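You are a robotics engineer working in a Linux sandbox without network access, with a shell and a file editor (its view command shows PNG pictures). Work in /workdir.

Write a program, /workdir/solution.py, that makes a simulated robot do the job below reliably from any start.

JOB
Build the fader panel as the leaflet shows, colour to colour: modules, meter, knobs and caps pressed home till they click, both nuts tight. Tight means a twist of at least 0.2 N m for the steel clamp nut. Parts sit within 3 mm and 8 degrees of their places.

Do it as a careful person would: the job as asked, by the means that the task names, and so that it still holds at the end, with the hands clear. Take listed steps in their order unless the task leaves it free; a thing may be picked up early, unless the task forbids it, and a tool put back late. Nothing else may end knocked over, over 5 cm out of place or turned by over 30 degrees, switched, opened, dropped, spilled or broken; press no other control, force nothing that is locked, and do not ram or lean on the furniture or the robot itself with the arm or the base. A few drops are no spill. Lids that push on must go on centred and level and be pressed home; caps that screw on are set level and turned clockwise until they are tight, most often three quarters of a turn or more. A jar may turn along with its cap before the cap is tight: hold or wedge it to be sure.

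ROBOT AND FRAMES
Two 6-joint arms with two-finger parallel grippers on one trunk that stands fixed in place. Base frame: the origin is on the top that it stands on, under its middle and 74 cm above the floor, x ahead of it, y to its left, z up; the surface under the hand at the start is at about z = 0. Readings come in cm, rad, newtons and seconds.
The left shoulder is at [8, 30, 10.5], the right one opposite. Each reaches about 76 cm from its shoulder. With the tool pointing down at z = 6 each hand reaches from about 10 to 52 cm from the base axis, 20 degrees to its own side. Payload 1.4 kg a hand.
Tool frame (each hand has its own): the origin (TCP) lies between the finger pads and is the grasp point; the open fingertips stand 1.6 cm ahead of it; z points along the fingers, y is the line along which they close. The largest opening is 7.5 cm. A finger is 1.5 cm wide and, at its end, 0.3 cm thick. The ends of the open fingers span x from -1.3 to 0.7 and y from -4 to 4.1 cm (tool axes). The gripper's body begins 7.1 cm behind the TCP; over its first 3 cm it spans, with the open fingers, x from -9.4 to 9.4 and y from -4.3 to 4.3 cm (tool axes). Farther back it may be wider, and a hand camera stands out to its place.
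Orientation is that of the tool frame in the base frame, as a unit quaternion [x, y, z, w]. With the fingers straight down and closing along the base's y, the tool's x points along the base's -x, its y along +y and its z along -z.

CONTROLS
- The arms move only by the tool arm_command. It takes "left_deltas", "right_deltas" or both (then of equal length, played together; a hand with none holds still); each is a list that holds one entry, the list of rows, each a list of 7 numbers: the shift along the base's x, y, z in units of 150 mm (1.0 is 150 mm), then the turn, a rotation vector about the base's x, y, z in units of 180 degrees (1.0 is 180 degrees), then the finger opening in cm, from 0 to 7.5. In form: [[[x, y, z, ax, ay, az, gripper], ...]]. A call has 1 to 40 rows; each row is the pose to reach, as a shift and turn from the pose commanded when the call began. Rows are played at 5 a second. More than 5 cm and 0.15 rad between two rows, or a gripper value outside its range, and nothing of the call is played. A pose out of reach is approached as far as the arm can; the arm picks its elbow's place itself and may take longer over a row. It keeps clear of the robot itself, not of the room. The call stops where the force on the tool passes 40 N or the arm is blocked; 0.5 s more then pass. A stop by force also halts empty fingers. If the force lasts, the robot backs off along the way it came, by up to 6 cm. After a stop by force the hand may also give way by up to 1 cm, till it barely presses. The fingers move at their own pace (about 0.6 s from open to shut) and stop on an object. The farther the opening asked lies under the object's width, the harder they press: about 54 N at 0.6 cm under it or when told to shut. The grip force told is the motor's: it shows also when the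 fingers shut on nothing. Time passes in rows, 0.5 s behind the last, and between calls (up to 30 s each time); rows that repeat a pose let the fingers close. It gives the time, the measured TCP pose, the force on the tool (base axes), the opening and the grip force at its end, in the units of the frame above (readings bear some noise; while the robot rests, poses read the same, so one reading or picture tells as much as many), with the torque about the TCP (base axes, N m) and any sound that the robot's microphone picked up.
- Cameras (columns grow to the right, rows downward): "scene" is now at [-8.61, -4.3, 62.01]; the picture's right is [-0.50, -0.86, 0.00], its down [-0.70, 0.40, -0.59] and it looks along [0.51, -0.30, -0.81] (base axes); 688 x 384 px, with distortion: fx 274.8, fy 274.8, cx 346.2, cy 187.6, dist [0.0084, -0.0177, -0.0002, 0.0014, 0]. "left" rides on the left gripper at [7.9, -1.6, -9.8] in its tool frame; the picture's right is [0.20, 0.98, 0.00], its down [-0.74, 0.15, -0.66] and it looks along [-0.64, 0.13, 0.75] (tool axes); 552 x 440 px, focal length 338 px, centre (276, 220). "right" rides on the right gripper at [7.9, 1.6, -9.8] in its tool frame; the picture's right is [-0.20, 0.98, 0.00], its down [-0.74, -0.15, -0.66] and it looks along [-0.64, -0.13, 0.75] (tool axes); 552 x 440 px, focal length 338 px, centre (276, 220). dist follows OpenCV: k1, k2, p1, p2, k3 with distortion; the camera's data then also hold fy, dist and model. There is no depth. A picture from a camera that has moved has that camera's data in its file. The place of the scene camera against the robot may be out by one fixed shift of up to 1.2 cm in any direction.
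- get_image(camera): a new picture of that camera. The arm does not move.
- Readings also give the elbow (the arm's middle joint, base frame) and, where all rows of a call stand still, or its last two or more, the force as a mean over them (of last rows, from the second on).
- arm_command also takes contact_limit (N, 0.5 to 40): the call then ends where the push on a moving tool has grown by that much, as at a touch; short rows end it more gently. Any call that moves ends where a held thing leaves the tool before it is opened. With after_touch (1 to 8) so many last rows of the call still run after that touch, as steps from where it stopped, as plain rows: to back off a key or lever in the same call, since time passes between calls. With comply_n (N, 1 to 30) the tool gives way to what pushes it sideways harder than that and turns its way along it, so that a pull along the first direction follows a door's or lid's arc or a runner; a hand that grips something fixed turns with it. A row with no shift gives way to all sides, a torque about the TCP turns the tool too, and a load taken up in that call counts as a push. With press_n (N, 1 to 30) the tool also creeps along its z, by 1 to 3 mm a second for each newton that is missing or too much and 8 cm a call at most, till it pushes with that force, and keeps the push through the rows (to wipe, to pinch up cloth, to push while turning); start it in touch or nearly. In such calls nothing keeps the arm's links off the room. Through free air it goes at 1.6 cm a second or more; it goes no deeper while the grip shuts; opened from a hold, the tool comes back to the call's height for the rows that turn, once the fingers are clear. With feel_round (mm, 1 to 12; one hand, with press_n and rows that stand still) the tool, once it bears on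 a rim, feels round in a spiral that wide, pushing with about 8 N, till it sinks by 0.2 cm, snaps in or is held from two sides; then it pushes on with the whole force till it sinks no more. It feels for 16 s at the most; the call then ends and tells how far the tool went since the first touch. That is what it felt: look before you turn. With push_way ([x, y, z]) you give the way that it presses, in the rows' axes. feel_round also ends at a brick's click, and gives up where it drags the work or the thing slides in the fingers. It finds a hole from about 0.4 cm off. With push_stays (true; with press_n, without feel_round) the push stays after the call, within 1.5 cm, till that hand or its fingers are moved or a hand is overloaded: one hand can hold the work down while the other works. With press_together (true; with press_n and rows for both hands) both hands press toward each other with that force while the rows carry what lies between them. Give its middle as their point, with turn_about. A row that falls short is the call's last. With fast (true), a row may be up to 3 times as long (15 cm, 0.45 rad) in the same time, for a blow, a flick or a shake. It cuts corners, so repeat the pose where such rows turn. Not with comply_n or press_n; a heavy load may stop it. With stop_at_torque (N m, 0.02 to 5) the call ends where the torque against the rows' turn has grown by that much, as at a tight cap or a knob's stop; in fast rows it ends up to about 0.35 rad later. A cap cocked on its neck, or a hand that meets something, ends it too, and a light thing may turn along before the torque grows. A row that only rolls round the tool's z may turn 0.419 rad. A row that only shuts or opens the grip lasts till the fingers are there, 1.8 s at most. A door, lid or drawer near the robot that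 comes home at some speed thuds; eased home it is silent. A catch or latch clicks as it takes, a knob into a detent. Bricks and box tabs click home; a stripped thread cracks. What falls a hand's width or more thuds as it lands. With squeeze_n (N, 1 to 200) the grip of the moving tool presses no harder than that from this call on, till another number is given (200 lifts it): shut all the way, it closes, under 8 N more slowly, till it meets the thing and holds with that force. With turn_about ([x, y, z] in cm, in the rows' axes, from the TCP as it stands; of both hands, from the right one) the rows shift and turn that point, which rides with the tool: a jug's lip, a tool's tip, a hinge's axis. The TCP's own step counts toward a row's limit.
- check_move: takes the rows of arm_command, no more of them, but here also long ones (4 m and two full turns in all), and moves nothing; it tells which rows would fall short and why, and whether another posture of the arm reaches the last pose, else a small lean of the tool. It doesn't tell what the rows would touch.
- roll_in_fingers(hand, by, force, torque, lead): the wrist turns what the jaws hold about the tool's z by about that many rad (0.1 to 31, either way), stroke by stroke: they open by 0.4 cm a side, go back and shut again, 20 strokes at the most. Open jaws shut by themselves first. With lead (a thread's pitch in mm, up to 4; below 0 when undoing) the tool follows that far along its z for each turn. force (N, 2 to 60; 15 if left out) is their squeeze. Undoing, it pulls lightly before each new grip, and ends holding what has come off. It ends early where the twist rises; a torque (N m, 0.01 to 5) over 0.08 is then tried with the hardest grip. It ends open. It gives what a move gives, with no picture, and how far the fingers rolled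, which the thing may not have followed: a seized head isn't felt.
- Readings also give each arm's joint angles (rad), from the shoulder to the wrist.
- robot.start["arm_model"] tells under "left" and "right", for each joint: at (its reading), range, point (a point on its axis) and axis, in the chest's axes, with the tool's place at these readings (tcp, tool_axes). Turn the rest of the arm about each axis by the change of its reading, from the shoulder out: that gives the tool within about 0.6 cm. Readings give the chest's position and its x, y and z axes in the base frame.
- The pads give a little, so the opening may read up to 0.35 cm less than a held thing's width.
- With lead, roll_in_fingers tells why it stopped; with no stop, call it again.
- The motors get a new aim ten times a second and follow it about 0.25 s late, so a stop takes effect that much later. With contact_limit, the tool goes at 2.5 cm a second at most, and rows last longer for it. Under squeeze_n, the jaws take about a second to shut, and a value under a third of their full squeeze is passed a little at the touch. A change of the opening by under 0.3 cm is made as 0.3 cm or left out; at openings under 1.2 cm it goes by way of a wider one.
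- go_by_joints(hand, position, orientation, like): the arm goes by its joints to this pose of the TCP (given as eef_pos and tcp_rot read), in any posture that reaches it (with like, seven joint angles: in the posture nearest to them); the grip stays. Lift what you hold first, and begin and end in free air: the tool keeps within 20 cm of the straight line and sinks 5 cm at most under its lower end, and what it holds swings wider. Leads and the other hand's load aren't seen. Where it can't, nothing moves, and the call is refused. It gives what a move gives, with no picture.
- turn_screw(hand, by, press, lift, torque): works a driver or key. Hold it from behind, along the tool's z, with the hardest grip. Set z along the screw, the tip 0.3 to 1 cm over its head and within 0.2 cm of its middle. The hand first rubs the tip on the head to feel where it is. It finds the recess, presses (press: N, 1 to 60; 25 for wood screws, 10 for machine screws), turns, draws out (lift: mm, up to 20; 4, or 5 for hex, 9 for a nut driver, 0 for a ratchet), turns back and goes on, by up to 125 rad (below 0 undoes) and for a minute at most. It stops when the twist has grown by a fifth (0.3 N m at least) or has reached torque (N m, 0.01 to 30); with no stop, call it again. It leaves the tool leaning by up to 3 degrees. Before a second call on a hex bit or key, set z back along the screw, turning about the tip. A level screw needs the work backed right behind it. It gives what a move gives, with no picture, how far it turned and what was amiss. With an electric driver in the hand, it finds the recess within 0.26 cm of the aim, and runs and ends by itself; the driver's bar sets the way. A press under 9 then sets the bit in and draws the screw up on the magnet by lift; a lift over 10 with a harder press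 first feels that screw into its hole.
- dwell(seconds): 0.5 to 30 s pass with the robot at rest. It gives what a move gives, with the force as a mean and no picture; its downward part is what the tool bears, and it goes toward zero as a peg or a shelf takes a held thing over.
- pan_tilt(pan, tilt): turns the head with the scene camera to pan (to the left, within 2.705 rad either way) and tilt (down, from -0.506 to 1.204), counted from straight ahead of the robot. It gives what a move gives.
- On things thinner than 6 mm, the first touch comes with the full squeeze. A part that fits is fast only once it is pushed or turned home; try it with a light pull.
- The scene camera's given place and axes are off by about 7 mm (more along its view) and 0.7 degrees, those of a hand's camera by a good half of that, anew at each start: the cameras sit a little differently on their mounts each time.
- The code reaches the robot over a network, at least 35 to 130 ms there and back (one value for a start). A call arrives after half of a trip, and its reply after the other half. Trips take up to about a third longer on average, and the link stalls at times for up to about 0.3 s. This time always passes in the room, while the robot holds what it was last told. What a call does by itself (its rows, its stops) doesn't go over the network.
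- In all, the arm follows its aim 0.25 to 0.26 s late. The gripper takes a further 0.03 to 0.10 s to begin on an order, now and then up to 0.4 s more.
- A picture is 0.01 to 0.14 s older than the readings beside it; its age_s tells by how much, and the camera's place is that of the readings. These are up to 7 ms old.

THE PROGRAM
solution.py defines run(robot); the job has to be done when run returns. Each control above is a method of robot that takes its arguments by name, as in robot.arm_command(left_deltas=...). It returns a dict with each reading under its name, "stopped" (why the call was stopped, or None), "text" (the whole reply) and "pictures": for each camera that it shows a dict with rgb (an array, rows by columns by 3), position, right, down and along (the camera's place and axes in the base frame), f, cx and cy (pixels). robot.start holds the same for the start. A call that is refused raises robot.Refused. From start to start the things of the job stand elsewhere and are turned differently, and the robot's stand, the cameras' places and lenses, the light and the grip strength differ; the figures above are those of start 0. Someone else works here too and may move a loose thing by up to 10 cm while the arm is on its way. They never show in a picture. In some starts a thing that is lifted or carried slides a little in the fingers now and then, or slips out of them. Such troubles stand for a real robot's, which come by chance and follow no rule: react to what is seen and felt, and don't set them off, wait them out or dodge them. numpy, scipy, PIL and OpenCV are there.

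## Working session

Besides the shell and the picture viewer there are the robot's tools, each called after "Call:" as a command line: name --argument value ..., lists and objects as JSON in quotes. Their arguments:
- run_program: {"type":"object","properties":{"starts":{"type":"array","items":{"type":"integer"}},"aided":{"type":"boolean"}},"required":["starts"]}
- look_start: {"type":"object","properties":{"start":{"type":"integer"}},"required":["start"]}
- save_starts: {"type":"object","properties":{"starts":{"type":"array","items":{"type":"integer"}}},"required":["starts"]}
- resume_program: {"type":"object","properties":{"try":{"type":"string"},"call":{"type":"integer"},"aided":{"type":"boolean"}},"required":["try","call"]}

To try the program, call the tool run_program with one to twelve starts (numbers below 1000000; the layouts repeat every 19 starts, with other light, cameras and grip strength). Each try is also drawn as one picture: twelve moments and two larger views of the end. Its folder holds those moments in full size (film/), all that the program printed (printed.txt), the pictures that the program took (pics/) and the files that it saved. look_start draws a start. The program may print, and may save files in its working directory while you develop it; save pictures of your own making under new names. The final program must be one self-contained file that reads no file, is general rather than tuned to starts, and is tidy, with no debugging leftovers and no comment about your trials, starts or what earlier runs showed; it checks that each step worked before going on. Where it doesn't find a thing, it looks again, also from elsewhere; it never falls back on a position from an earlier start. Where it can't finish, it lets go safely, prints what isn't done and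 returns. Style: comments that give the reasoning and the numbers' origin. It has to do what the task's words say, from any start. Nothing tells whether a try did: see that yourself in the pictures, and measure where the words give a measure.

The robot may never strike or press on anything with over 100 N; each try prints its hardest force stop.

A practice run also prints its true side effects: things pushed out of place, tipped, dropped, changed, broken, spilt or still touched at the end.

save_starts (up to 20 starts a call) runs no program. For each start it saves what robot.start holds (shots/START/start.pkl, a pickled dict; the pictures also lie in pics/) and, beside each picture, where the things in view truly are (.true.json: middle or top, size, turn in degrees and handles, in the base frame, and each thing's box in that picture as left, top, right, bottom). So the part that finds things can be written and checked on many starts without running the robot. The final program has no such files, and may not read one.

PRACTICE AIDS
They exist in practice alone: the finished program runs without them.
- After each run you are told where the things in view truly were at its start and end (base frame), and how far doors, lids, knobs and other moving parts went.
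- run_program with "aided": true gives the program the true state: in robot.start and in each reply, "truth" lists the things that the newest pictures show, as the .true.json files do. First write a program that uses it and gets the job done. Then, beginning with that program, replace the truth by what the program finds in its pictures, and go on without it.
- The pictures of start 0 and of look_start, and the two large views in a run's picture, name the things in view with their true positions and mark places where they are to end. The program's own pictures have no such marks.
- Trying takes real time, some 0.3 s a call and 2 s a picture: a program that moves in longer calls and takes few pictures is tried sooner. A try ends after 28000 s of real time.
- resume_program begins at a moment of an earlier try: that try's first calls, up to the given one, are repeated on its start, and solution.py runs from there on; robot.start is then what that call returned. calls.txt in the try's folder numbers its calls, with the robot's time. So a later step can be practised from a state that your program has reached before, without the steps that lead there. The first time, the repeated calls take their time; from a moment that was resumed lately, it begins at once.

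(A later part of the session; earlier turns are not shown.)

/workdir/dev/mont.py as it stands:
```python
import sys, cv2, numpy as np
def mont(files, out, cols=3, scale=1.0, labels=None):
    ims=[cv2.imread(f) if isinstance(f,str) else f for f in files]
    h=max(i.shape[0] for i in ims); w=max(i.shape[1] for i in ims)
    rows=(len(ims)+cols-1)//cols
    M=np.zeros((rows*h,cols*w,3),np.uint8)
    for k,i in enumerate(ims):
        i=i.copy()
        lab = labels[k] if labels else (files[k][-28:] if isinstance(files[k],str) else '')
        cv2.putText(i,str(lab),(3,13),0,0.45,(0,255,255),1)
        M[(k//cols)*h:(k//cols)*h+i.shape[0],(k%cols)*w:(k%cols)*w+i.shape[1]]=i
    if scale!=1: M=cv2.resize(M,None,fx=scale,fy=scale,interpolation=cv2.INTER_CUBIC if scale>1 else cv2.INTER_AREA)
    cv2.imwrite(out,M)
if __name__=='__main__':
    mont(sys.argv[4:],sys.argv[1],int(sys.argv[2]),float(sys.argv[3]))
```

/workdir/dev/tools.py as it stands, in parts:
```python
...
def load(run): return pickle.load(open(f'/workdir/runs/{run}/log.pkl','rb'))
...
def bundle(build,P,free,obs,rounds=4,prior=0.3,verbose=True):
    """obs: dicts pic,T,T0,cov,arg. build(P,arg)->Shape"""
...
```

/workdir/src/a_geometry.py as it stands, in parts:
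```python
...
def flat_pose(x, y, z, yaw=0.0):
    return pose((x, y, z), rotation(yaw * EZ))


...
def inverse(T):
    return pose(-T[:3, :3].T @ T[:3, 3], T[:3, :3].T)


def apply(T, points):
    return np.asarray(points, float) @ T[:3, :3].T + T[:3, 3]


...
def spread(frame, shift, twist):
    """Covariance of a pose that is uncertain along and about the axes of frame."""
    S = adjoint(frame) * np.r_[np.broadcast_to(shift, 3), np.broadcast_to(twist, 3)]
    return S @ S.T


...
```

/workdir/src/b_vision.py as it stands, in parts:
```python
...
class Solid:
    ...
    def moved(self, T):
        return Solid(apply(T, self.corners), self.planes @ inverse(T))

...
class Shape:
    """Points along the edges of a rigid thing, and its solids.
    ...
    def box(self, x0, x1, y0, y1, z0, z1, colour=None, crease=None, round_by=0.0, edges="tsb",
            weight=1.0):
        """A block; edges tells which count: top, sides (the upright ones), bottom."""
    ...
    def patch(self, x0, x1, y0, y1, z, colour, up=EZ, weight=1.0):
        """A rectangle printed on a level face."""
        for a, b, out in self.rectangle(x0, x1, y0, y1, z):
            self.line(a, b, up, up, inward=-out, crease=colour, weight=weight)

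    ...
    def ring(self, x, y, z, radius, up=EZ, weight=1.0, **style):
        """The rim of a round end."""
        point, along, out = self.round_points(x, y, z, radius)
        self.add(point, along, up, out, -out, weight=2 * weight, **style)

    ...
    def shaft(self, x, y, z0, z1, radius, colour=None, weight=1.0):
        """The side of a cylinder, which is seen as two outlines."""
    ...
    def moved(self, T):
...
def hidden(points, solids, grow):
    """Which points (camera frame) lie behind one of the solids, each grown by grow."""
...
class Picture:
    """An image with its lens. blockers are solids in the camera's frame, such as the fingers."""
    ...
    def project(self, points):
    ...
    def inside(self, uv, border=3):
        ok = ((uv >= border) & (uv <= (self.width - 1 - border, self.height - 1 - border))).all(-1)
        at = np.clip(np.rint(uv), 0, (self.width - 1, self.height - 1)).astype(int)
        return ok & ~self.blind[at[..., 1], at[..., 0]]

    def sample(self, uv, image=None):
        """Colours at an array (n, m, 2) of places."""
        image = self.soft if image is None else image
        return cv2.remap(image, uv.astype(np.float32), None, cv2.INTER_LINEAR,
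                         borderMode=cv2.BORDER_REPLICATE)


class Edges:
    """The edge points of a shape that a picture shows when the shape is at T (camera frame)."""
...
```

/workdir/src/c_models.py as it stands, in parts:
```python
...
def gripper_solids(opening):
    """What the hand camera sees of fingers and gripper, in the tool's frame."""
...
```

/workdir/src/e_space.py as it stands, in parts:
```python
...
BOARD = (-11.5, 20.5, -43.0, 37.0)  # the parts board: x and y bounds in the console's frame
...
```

View /workdir/view/a.png

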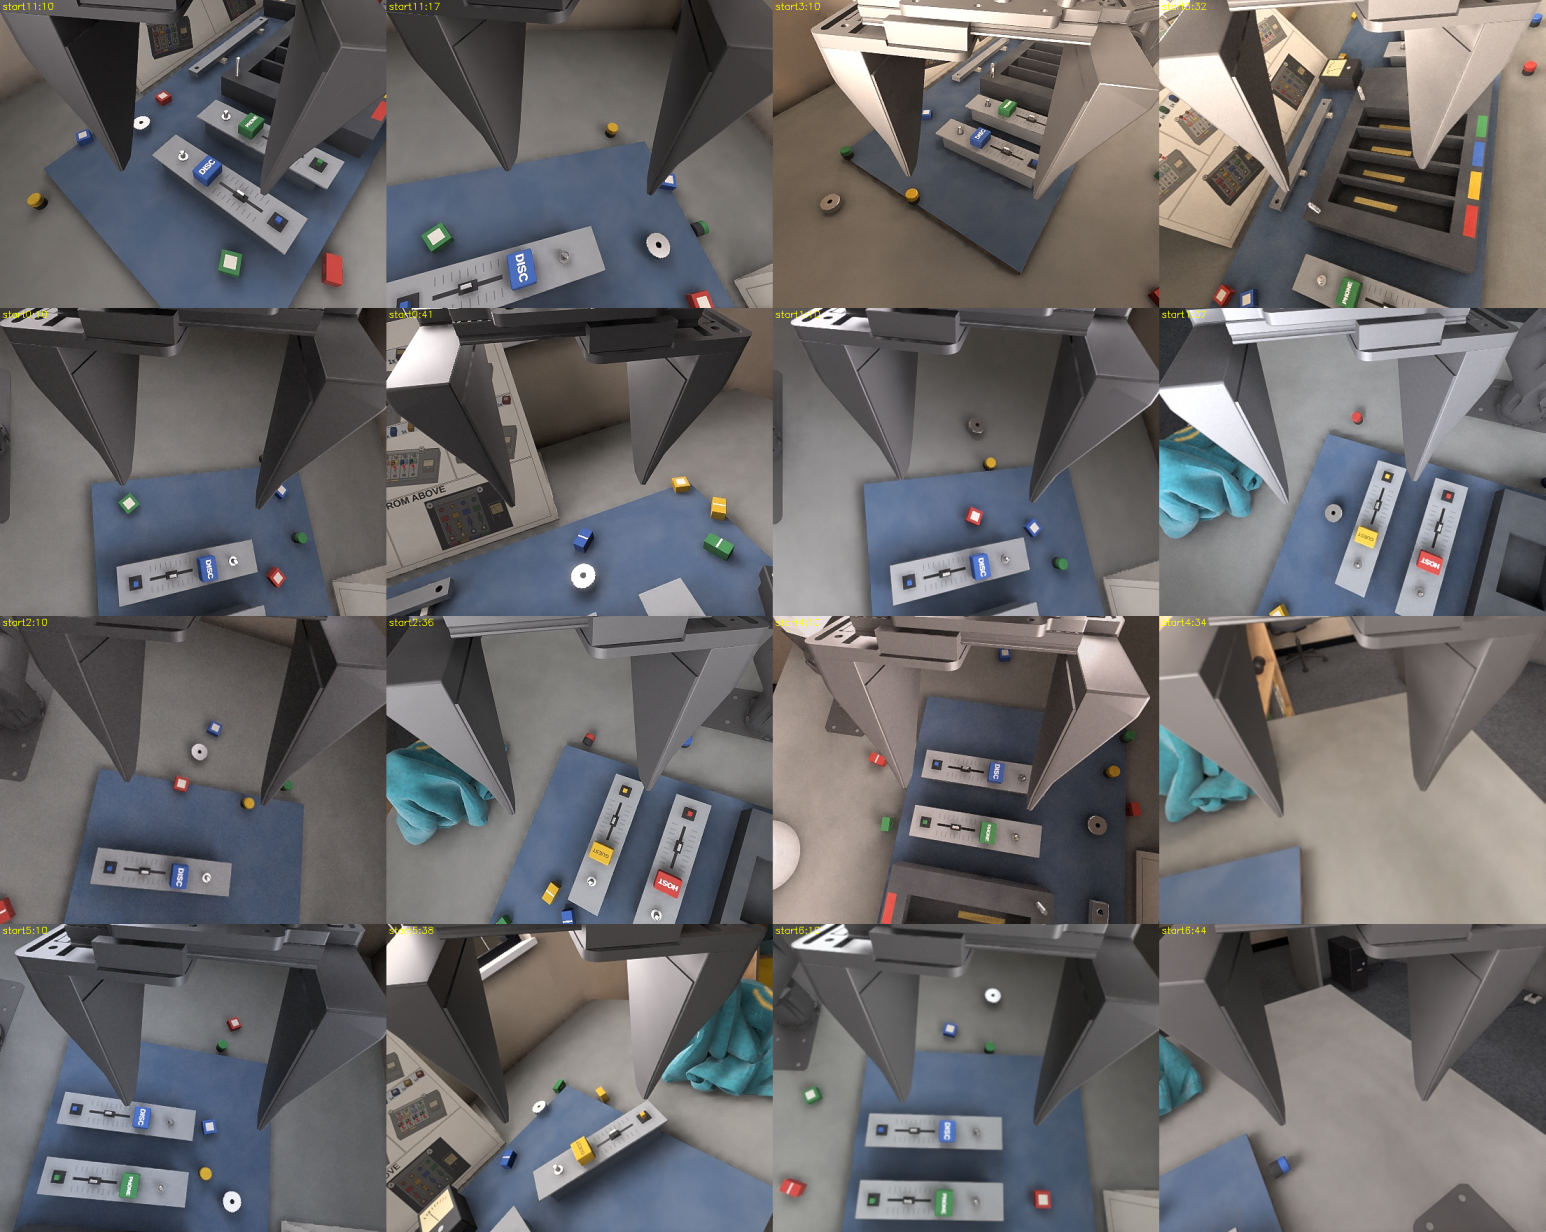

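```bash
cd /workdir && cat > dev/data.py <<'E'
import sys,glob,pickle; sys.path[:0]=['/workdir/dev','/workdir/src']
from e_space import *
np.set_printoptions(precision=2,suppress=True,linewidth=170)
def pictures(pattern='01[34]_*',tags=('survey',)):
    for r in sorted(glob.glob('/workdir/runs/'+pattern)):
        D=pickle.load(open(r+'/things.pkl','rb'))
        for i,l in enumerate(pickle.load(open(r+'/log.pkl','rb'))['log']):
            if not l['tag'].startswith(tags): continue
            pic=Picture(l['pic']); pic.camera=l['camera']
            pic.blockers=[s.moved(inverse(l['mount'])) for s in gripper_solids(l['read'][l['cam']+'_opening'])]
            yield r[14:],i,pic,l,D
E
python3 - <<'E'
import sys; sys.path[:0]=['/workdir/dev']
from data import *
import matplotlib; matplotlib.use('Agg')
E
python3 - <<'E'
import sys; sys.path[:0]=['/workdir/dev']
from data import *
import collections
S=collections.defaultdict(list)
def chroma(c): c=np.log(np.asarray(c)+4); return np.stack([c[...,0]-c[...,1],c[...,2]-c[...,1]],-1)
for r,i,pic,l,D in pictures():
    W=D['W']; X,Y=np.meshgrid(np.arange(-30,22,2.),np.arange(-48,50,2.)); P=np.c_[X.ravel(),Y.ravel(),0*X.ravel()]
    on=(P[:,0]>BOARD[0])&(P[:,0]<BOARD[1])&(P[:,1]>BOARD[2])&(P[:,1]<BOARD[3]); P[:,2]=on
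    free=~((abs(P[:,0])<12)&(P[:,1]>-34)&(P[:,1]<28)); C=apply(inverse(pic.camera)@W,P); uv=pic.project(C); ok=free&(C[:,2]>5)&pic.inside(uv)&~hidden(C,pic.blockers,.3)
    col=chroma(pic.sample(uv[None])[0])
    if (ok&on).sum()<8 or (ok&~on).sum()<8: continue
    t=np.median(col[ok&~on],0); m=np.median(col[ok&on],0); S['table'].append(t); S['mat-table'].append(m-t); S['mat'].append(m); S['mat90'].append(np.percentile(col[ok&on]-m,85,axis=0))
    for th in l['truth']:
        w=th['name'].split()
        if w[-1] not in('knob','cap','keycap'): continue
        c=apply(inverse(pic.camera),np.array(th['centre'])+(0,0,.3))
        if c[2]<5 or not pic.inside(pic.project(c),15) or hidden(c[None],pic.blockers,1)[0]: continue
        u,v=np.rint(pic.project(c)).astype(int); k=int(338/c[2]*1.0); ch=chroma(pic.soft[max(v-k,0):v+k,max(u-k,0):u+k]).reshape(-1,2)-t
        d=dict(red=(1,0),yellow=(0,-1),green=(-.7,-.7),blue=(-.5,.8))[w[0]]; s=ch@d; S[w[0]].append(np.median(ch[s>np.percentile(s,80)],0))
for k,v in S.items(): v=np.array(v); print(k,len(v),'min',v.min(0),'p10',np.percentile(v,10,axis=0),'med',np.median(v,0),'p90',np.percentile(v,90,axis=0),'max',v.max(0))
E
```

```text
table 80 min [-0.02 -0.17] p10 [-0.   -0.12] med [ 0.03 -0.02] p90 [0.1 0. ] max [0.14 0.04]
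mat-table 80 min [-0.19  0.07] p10 [-0.18  0.21] med [-0.17  0.22] p90 [-0.15  0.23] max [-0.03  0.25]
mat 80 min [-0.2   0.04] p10 [-0.17  0.09] med [-0.14  0.2 ] p90 [-0.05  0.23] max [0.   0.26]
mat90 80 min [0.01 0.01] p10 [0.01 0.01] med [0.03 0.02] p90 [0.15 0.03] max [0.17 0.04]
red 35 min [ 0.69 -0.1 ] p10 [ 0.78 -0.09] med [ 0.93 -0.05] p90 [ 1.01 -0.02] max [1.14 0.01]
yellow 36 min [ 0.15 -1.25] p10 [ 0.18 -1.17] med [ 0.21 -1.09] p90 [ 0.23 -0.92] max [ 0.26 -0.83]
green 40 min [-0.67 -0.56] p10 [-0.64 -0.46] med [-0.61 -0.43] p90 [-0.56 -0.41] max [-0.5  -0.37]
blue 40 min [-0.46  0.44] p10 [-0.41  0.5 ] med [-0.39  0.55] p90 [-0.32  0.6 ] max [-0.23  0.8 ]Traceback (most recent call last):
  File "<stdin>", line 3, in <module>
ModuleNotFoundError: No module named 'matplotlib'
```

```bash
cd /workdir && cat > /tmp/p.py <<'E'
import sys; sys.path[:0]=['/workdir/dev']
from data import *
from mont import mont
out={k:[] for k in POST_X}
for r,i,pic,l,D in pictures(tags=('survey','close')):
    for t in l['truth']:
        if 'module' in t['name'] and 'bar' not in t['name']:
            M=flat_pose(*t['centre'][:2],1,(t['yaw']+90)*DEG)
            for k,x in POST_X.items():
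                c=apply(inverse(pic.camera)@M,(x,0,3.3))
                if c[2]>5 and pic.inside(pic.project(c),25) and not hidden(c[None]+[[0,0,0],[1,0,0],[-1,0,0]],pic.blockers,.3).any():
                    u,v=np.rint(pic.project(c)).astype(int); h=int(338/c[2]*1.3)
                    if min(u,v)<h: continue
                    im=l['pic']['rgb'][v-h:v+h,u-h:u+h,::-1]; im=np.clip((im/np.percentile(im,99))**.7*255,0,255).astype(np.uint8)
                    out[k].append((np.linalg.norm(c),cv2.resize(cv2.rotate(im,cv2.ROTATE_180),(220,220),interpolation=cv2.INTER_CUBIC),f'{r}:{i}'))
ims=[];lab=[]
for k,v in out.items():
    for d,im,n in sorted(v,key=lambda a:a[0])[:12 if k!='key' else 6]: ims.append(im); lab.append(f'{n} {d:.0f}')
mont(ims,'view/a.png',6,1,lab)
E
python3 /tmp/p.py
```

```text
(no output)
```

View /workdir/view/a.png

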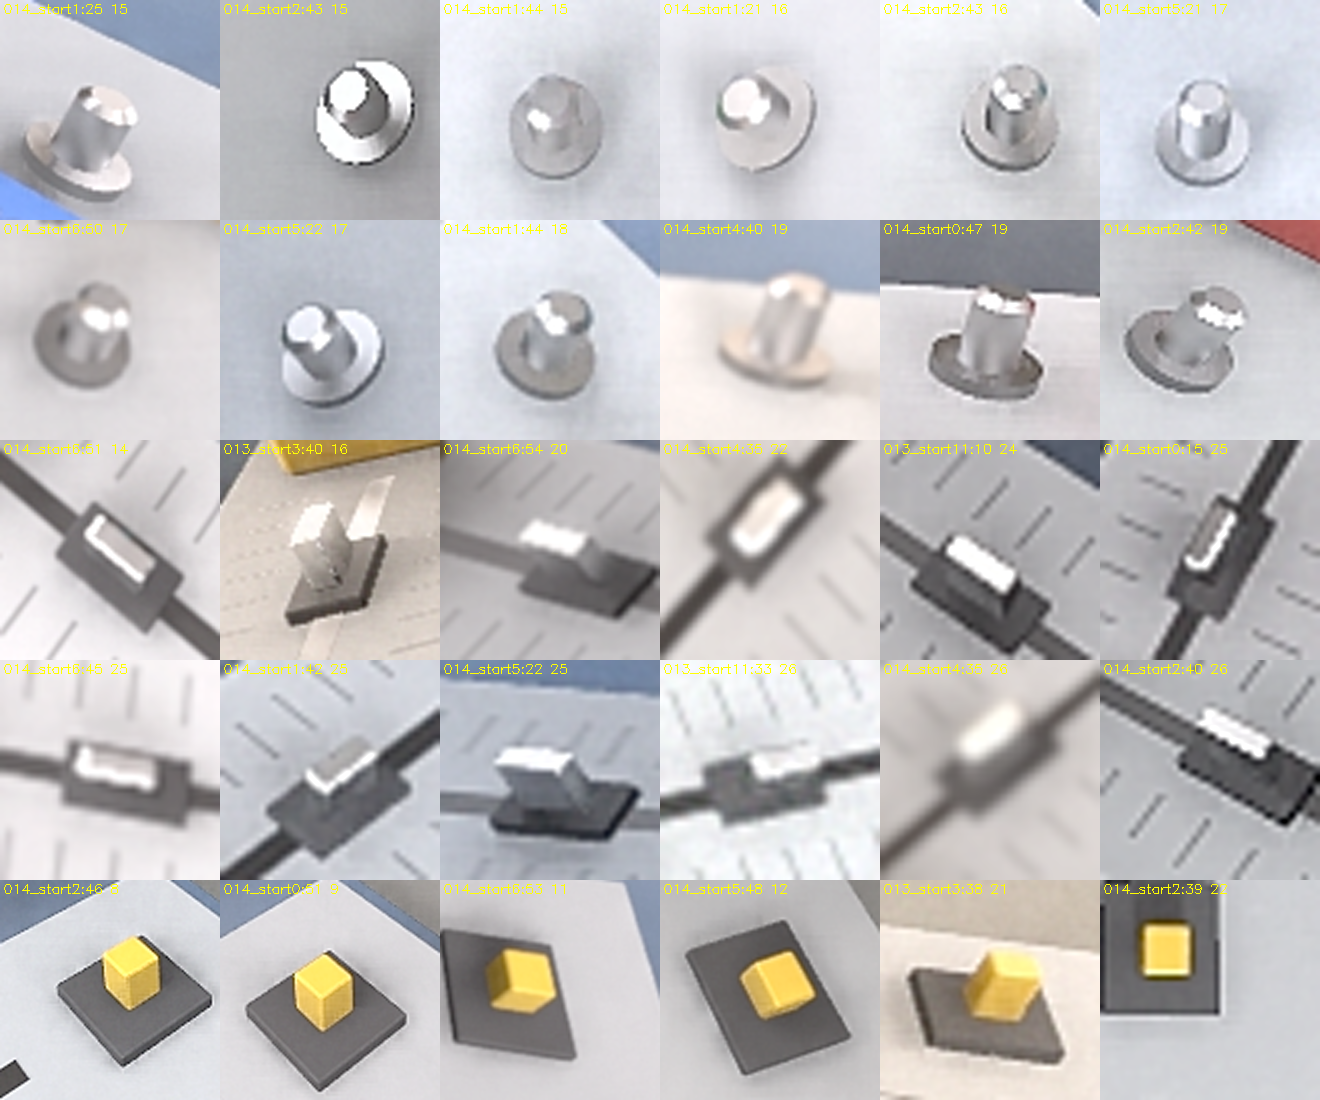

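```bash
cd /workdir && cat > dev/ba_p.py <<'E'
from data import *
from tools import bundle
def build(P,colour):
    s = Shape(0.4); PL=P['pl']
    s.box(-P['L'],P['L'],-P['w'],P['w'], PL - 0.2, PL, colour="light", edges="t")
    s.box(-7.45, 7.45, -1.78, 1.78, 0, PL - 0.2, edges="sb", weight=0.5)
    s.box(P['l0'],P['l1'],-P['lw'],P['lw'], PL, P['lh'], colour=colour, edges="tsb")
    s.step=.15
    x=P['kx']; s.box(x-P['kb'],x+P['kb'],-P['kb'],P['kb'],PL,P['kz'],colour='dark',edges='tb')
    s.box(x-P['ks'],x+P['ks'],-P['ks'],P['ks'],P['kz'],P['kt'],colour=colour,edges='ts')
    x=P['fx']; s.patch(x-P['sl'],x+P['sl'],-P['sw'],P['sw'],PL,'dark')
    s.box(x-P['cl'],x+P['cl'],-P['cw'],P['cw'],PL,P['cz'],colour='dark',edges='tb')
    s.box(x-P['tl'],x+P['tl'],-P['tw'],P['tw'],P['cz'],P['tz'],edges='ts')
    x=P['nx']; s.ring(x,0,P['wz'],P['wr']); s.ring(x,0,PL,P['wr'],up=-EZ); s.shaft(x,0,P['wz'],P['nz'],P['nr']); s.ring(x,0,P['nz'],P['nr'])
    return s
P=dict(pl=2.68,L=8.6,w=2.04,l0=.65,l1=2.53,lw=1.255,lh=4.145,kx=-6.7,kb=.7,kz=2.82,ks=.24,kt=3.435,fx=-2.58,sl=2.56,sw=.165,cl=.7,cw=.38,cz=2.82,tl=.4,tw=.15,tz=3.68,nx=5.3,wz=2.82,wr=.55,nz=3.62,nr=.3)
obs=[]
for r,i,pic,l,D in pictures(tags=('survey','close')):
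    for t in l['truth']:
        if 'channel' in t['name']:
            M=flat_pose(*t['centre'][:2],1,(t['yaw']+90)*DEG); T0=inverse(pic.camera)@M; c=apply(T0,(0,0,3))
            if np.linalg.norm(c)<27 and len(Edges(pic,build(P,'red'),T0))>110: obs.append(dict(pic=pic,T0=T0,cov=spread(T0,(.3,.3,.12),(.3*DEG,.3*DEG,.7*DEG)),arg=t['name'].split()[0],W=M,min=.55))
print(len(obs))
bundle(build,P,[k for k in P if k!='L'],obs,rounds=5)
e=np.array([gap(o['W'],o['pic'].camera@o['T']) for o in obs if o['fit'].support>.55]); e[:,3:]/=DEG; print(e.mean(0),e.std(0))
def board(P,arg):
    s=Shape(1.5); s.box(P['x0'],P['x1'],P['y0'],P['y1'],0,P['z'],edges='tb'); return s
obs=[]
P=dict(x0=-11.5,x1=20.5,y0=-43,y1=37,z=1.0)
for r,i,pic,l,D in pictures(tags=('survey',)):
    T0=inverse(pic.camera)@D['W']; obs.append(dict(pic=pic,T0=T0,cov=spread(T0,(.2,.2,.1),(.2*DEG,.2*DEG,.3*DEG)),arg=0,min=.3))
bundle(board,P,list(P),obs,rounds=4)
E
cd dev && python3 ba_p.py
```

```text
50
0 used 50 support 0.793 med|off| 0.321 max step 0.103
1 used 50 support 0.821 med|off| 0.295 max step 0.048
2 used 50 support 0.82 med|off| 0.288 max step 0.019
3 used 50 support 0.827 med|off| 0.27 max step 0.009
4 used 50 support 0.832 med|off| 0.26 max step 0.006
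pl=2.665, w=2.037, l0=0.648, l1=2.570, lw=1.270, lh=4.088, kx=-6.730, kb=0.718, kz=2.751, ks=0.246, kt=3.398, fx=-2.588, sl=2.568, sw=0.159, cl=0.712, cw=0.411, cz=2.730, tl=0.387, tw=0.150, tz=3.498, nx=5.299, wz=2.865, wr=0.549, nz=3.652, nr=0.293
[-0.124 -0.041 -0.016 -0.058  0.109 -0.014] [0.121 0.199 0.103 0.118 0.163 0.306]
0 used 101 support 0.704 med|off| 0.185 max step 0.202
1 used 99 support 0.725 med|off| 0.161 max step 0.052
2 used 99 support 0.728 med|off| 0.162 max step 0.016
3 used 99 support 0.729 med|off| 0.158 max step 0.005
x0=-11.566(±0.02), x1=20.344(±0.03), y0=-43.214(±0.04), y1=37.135(±0.03), z=0.988(±0.02)
```

```bash
cd /workdir && df -h . | tail -1; du -sh runs; ls runs/014_start0/pics | head -8; cat runs/014_start0/pics/$(ls runs/014_start0/pics | grep json | head -1); echo; head -12 runs/014_start0/calls.txt; python3 - <<'E'
import pickle
s=pickle.load(open('/workdir/shots/0/start.pkl','rb'))
for k,v in s['pictures'].items(): print(k,{a:(b if a!='rgb' else (b.shape,b.dtype)) for a,b in v.items()})
print(s['text'][:1500])
E
```

```text
/dev/vda        252G  2.7G   79G   4% /
1.3G	runs
000_left.json
000_left.png
000_right.json
000_right.png
000_scene.json
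000_scene.png
006_left.json
006_left.png
{"position": [32.07, 27.91, 20.8], "right": [-0.2069, 0.9783, -0.0085], "down": [0.7454, 0.1632, 0.6463], "along": [0.6337, 0.1274, -0.7631], "f": 338.1, "cx": 276.0, "cy": 220.0, "age_s": 0.051}
1 0.8 s go_by_joints
2 2.5 s arm_command
3 3.3 s go_by_joints
4 5.2 s arm_command
5 5.3 s get_image
6 8.6 s arm_command
7 8.6 s get_image
8 11.6 s arm_command
9 11.7 s get_image
10 11.8 s get_image
11 15.7 s arm_command
12 15.8 s get_image
scene {'position': array([-8.61, -4.3 , 62.01]), 'right': array([-0.5026, -0.8645,  0.    ]), 'down': array([-0.6962,  0.4048, -0.5929]), 'along': array([ 0.5126, -0.298 , -0.8053]), 'f': 274.8, 'cx': 346.2, 'cy': 187.6, 'fy': 274.8, 'dist': array([ 0.0084, -0.0177, -0.0002,  0.0014,  0.    ]), 'model': 'radial', 'age_s': 0.051, 'rgb': ((384, 688, 3), dtype('uint8'))}
right {'position': array([ 15.28, -48.24,  22.18]), 'right': array([ 0.2145,  0.9768, -0.0062]), 'down': array([ 0.7456, -0.1596,  0.647 ]), 'along': array([ 0.6309, -0.1434, -0.7624]), 'f': 338.1, 'cx': 276.0, 'cy': 220.0, 'age_s': 0.038, 'rgb': ((440, 552, 3), dtype('uint8'))}
left {'position': array([32.07, 27.91, 20.8 ]), 'right': array([-0.2069,  0.9783, -0.0085]), 'down': array([0.7454, 0.1632, 0.6463]), 'along': array([ 0.6337,  0.1274, -0.7631]), 'f': 338.1, 'cx': 276.0, 'cy': 220.0, 'age_s': 0.051, 'rgb': ((440, 552, 3), dtype('uint8'))}
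time_s: 0.0
left_eef_pos: [39.76, 29.43, 10.86]
left_tcp_rot: [-0.003, 1.0, -0.005, -0.006]
left_wrist_force: [-0.2, -0.2, 0.5]
left_wrist_torque: [0.0, 0.0, -0.03]
left_opening: 7.5
left_gripper_force: 0.0
left_joint angles: [0.01, 0.44, 0.0, 1.354, 1.36, 1.56, 0.014]
left_elbow: [19.21, 29.9, 34.4]
right_eef_pos: [23.07, -50.05, 12.21]
right_tcp_rot: [0.006, 1.0, -0.002, -0.007]
right_wrist_force: [-1.0, 0.6, 0.1]
right_wrist_torque: [0.0, 0.02, -0.02]
right_opening: 7.5
right_gripper_force: 0.0
right_joint angles: [-0.747, 0.091, 0.0, 1.745, 1.314, 1.581, -0.735]
right_elbow: [9.2, -32.99, 36.78]
chest position: [0.01, -0.02, 10.5]
chest axes: [[1.0, 0.0, 0.0], [0.0, 1.0, 0.0], [0.0, 0.0, 1.0]]
head pan, tilt: [-0.527, 0.935]
```

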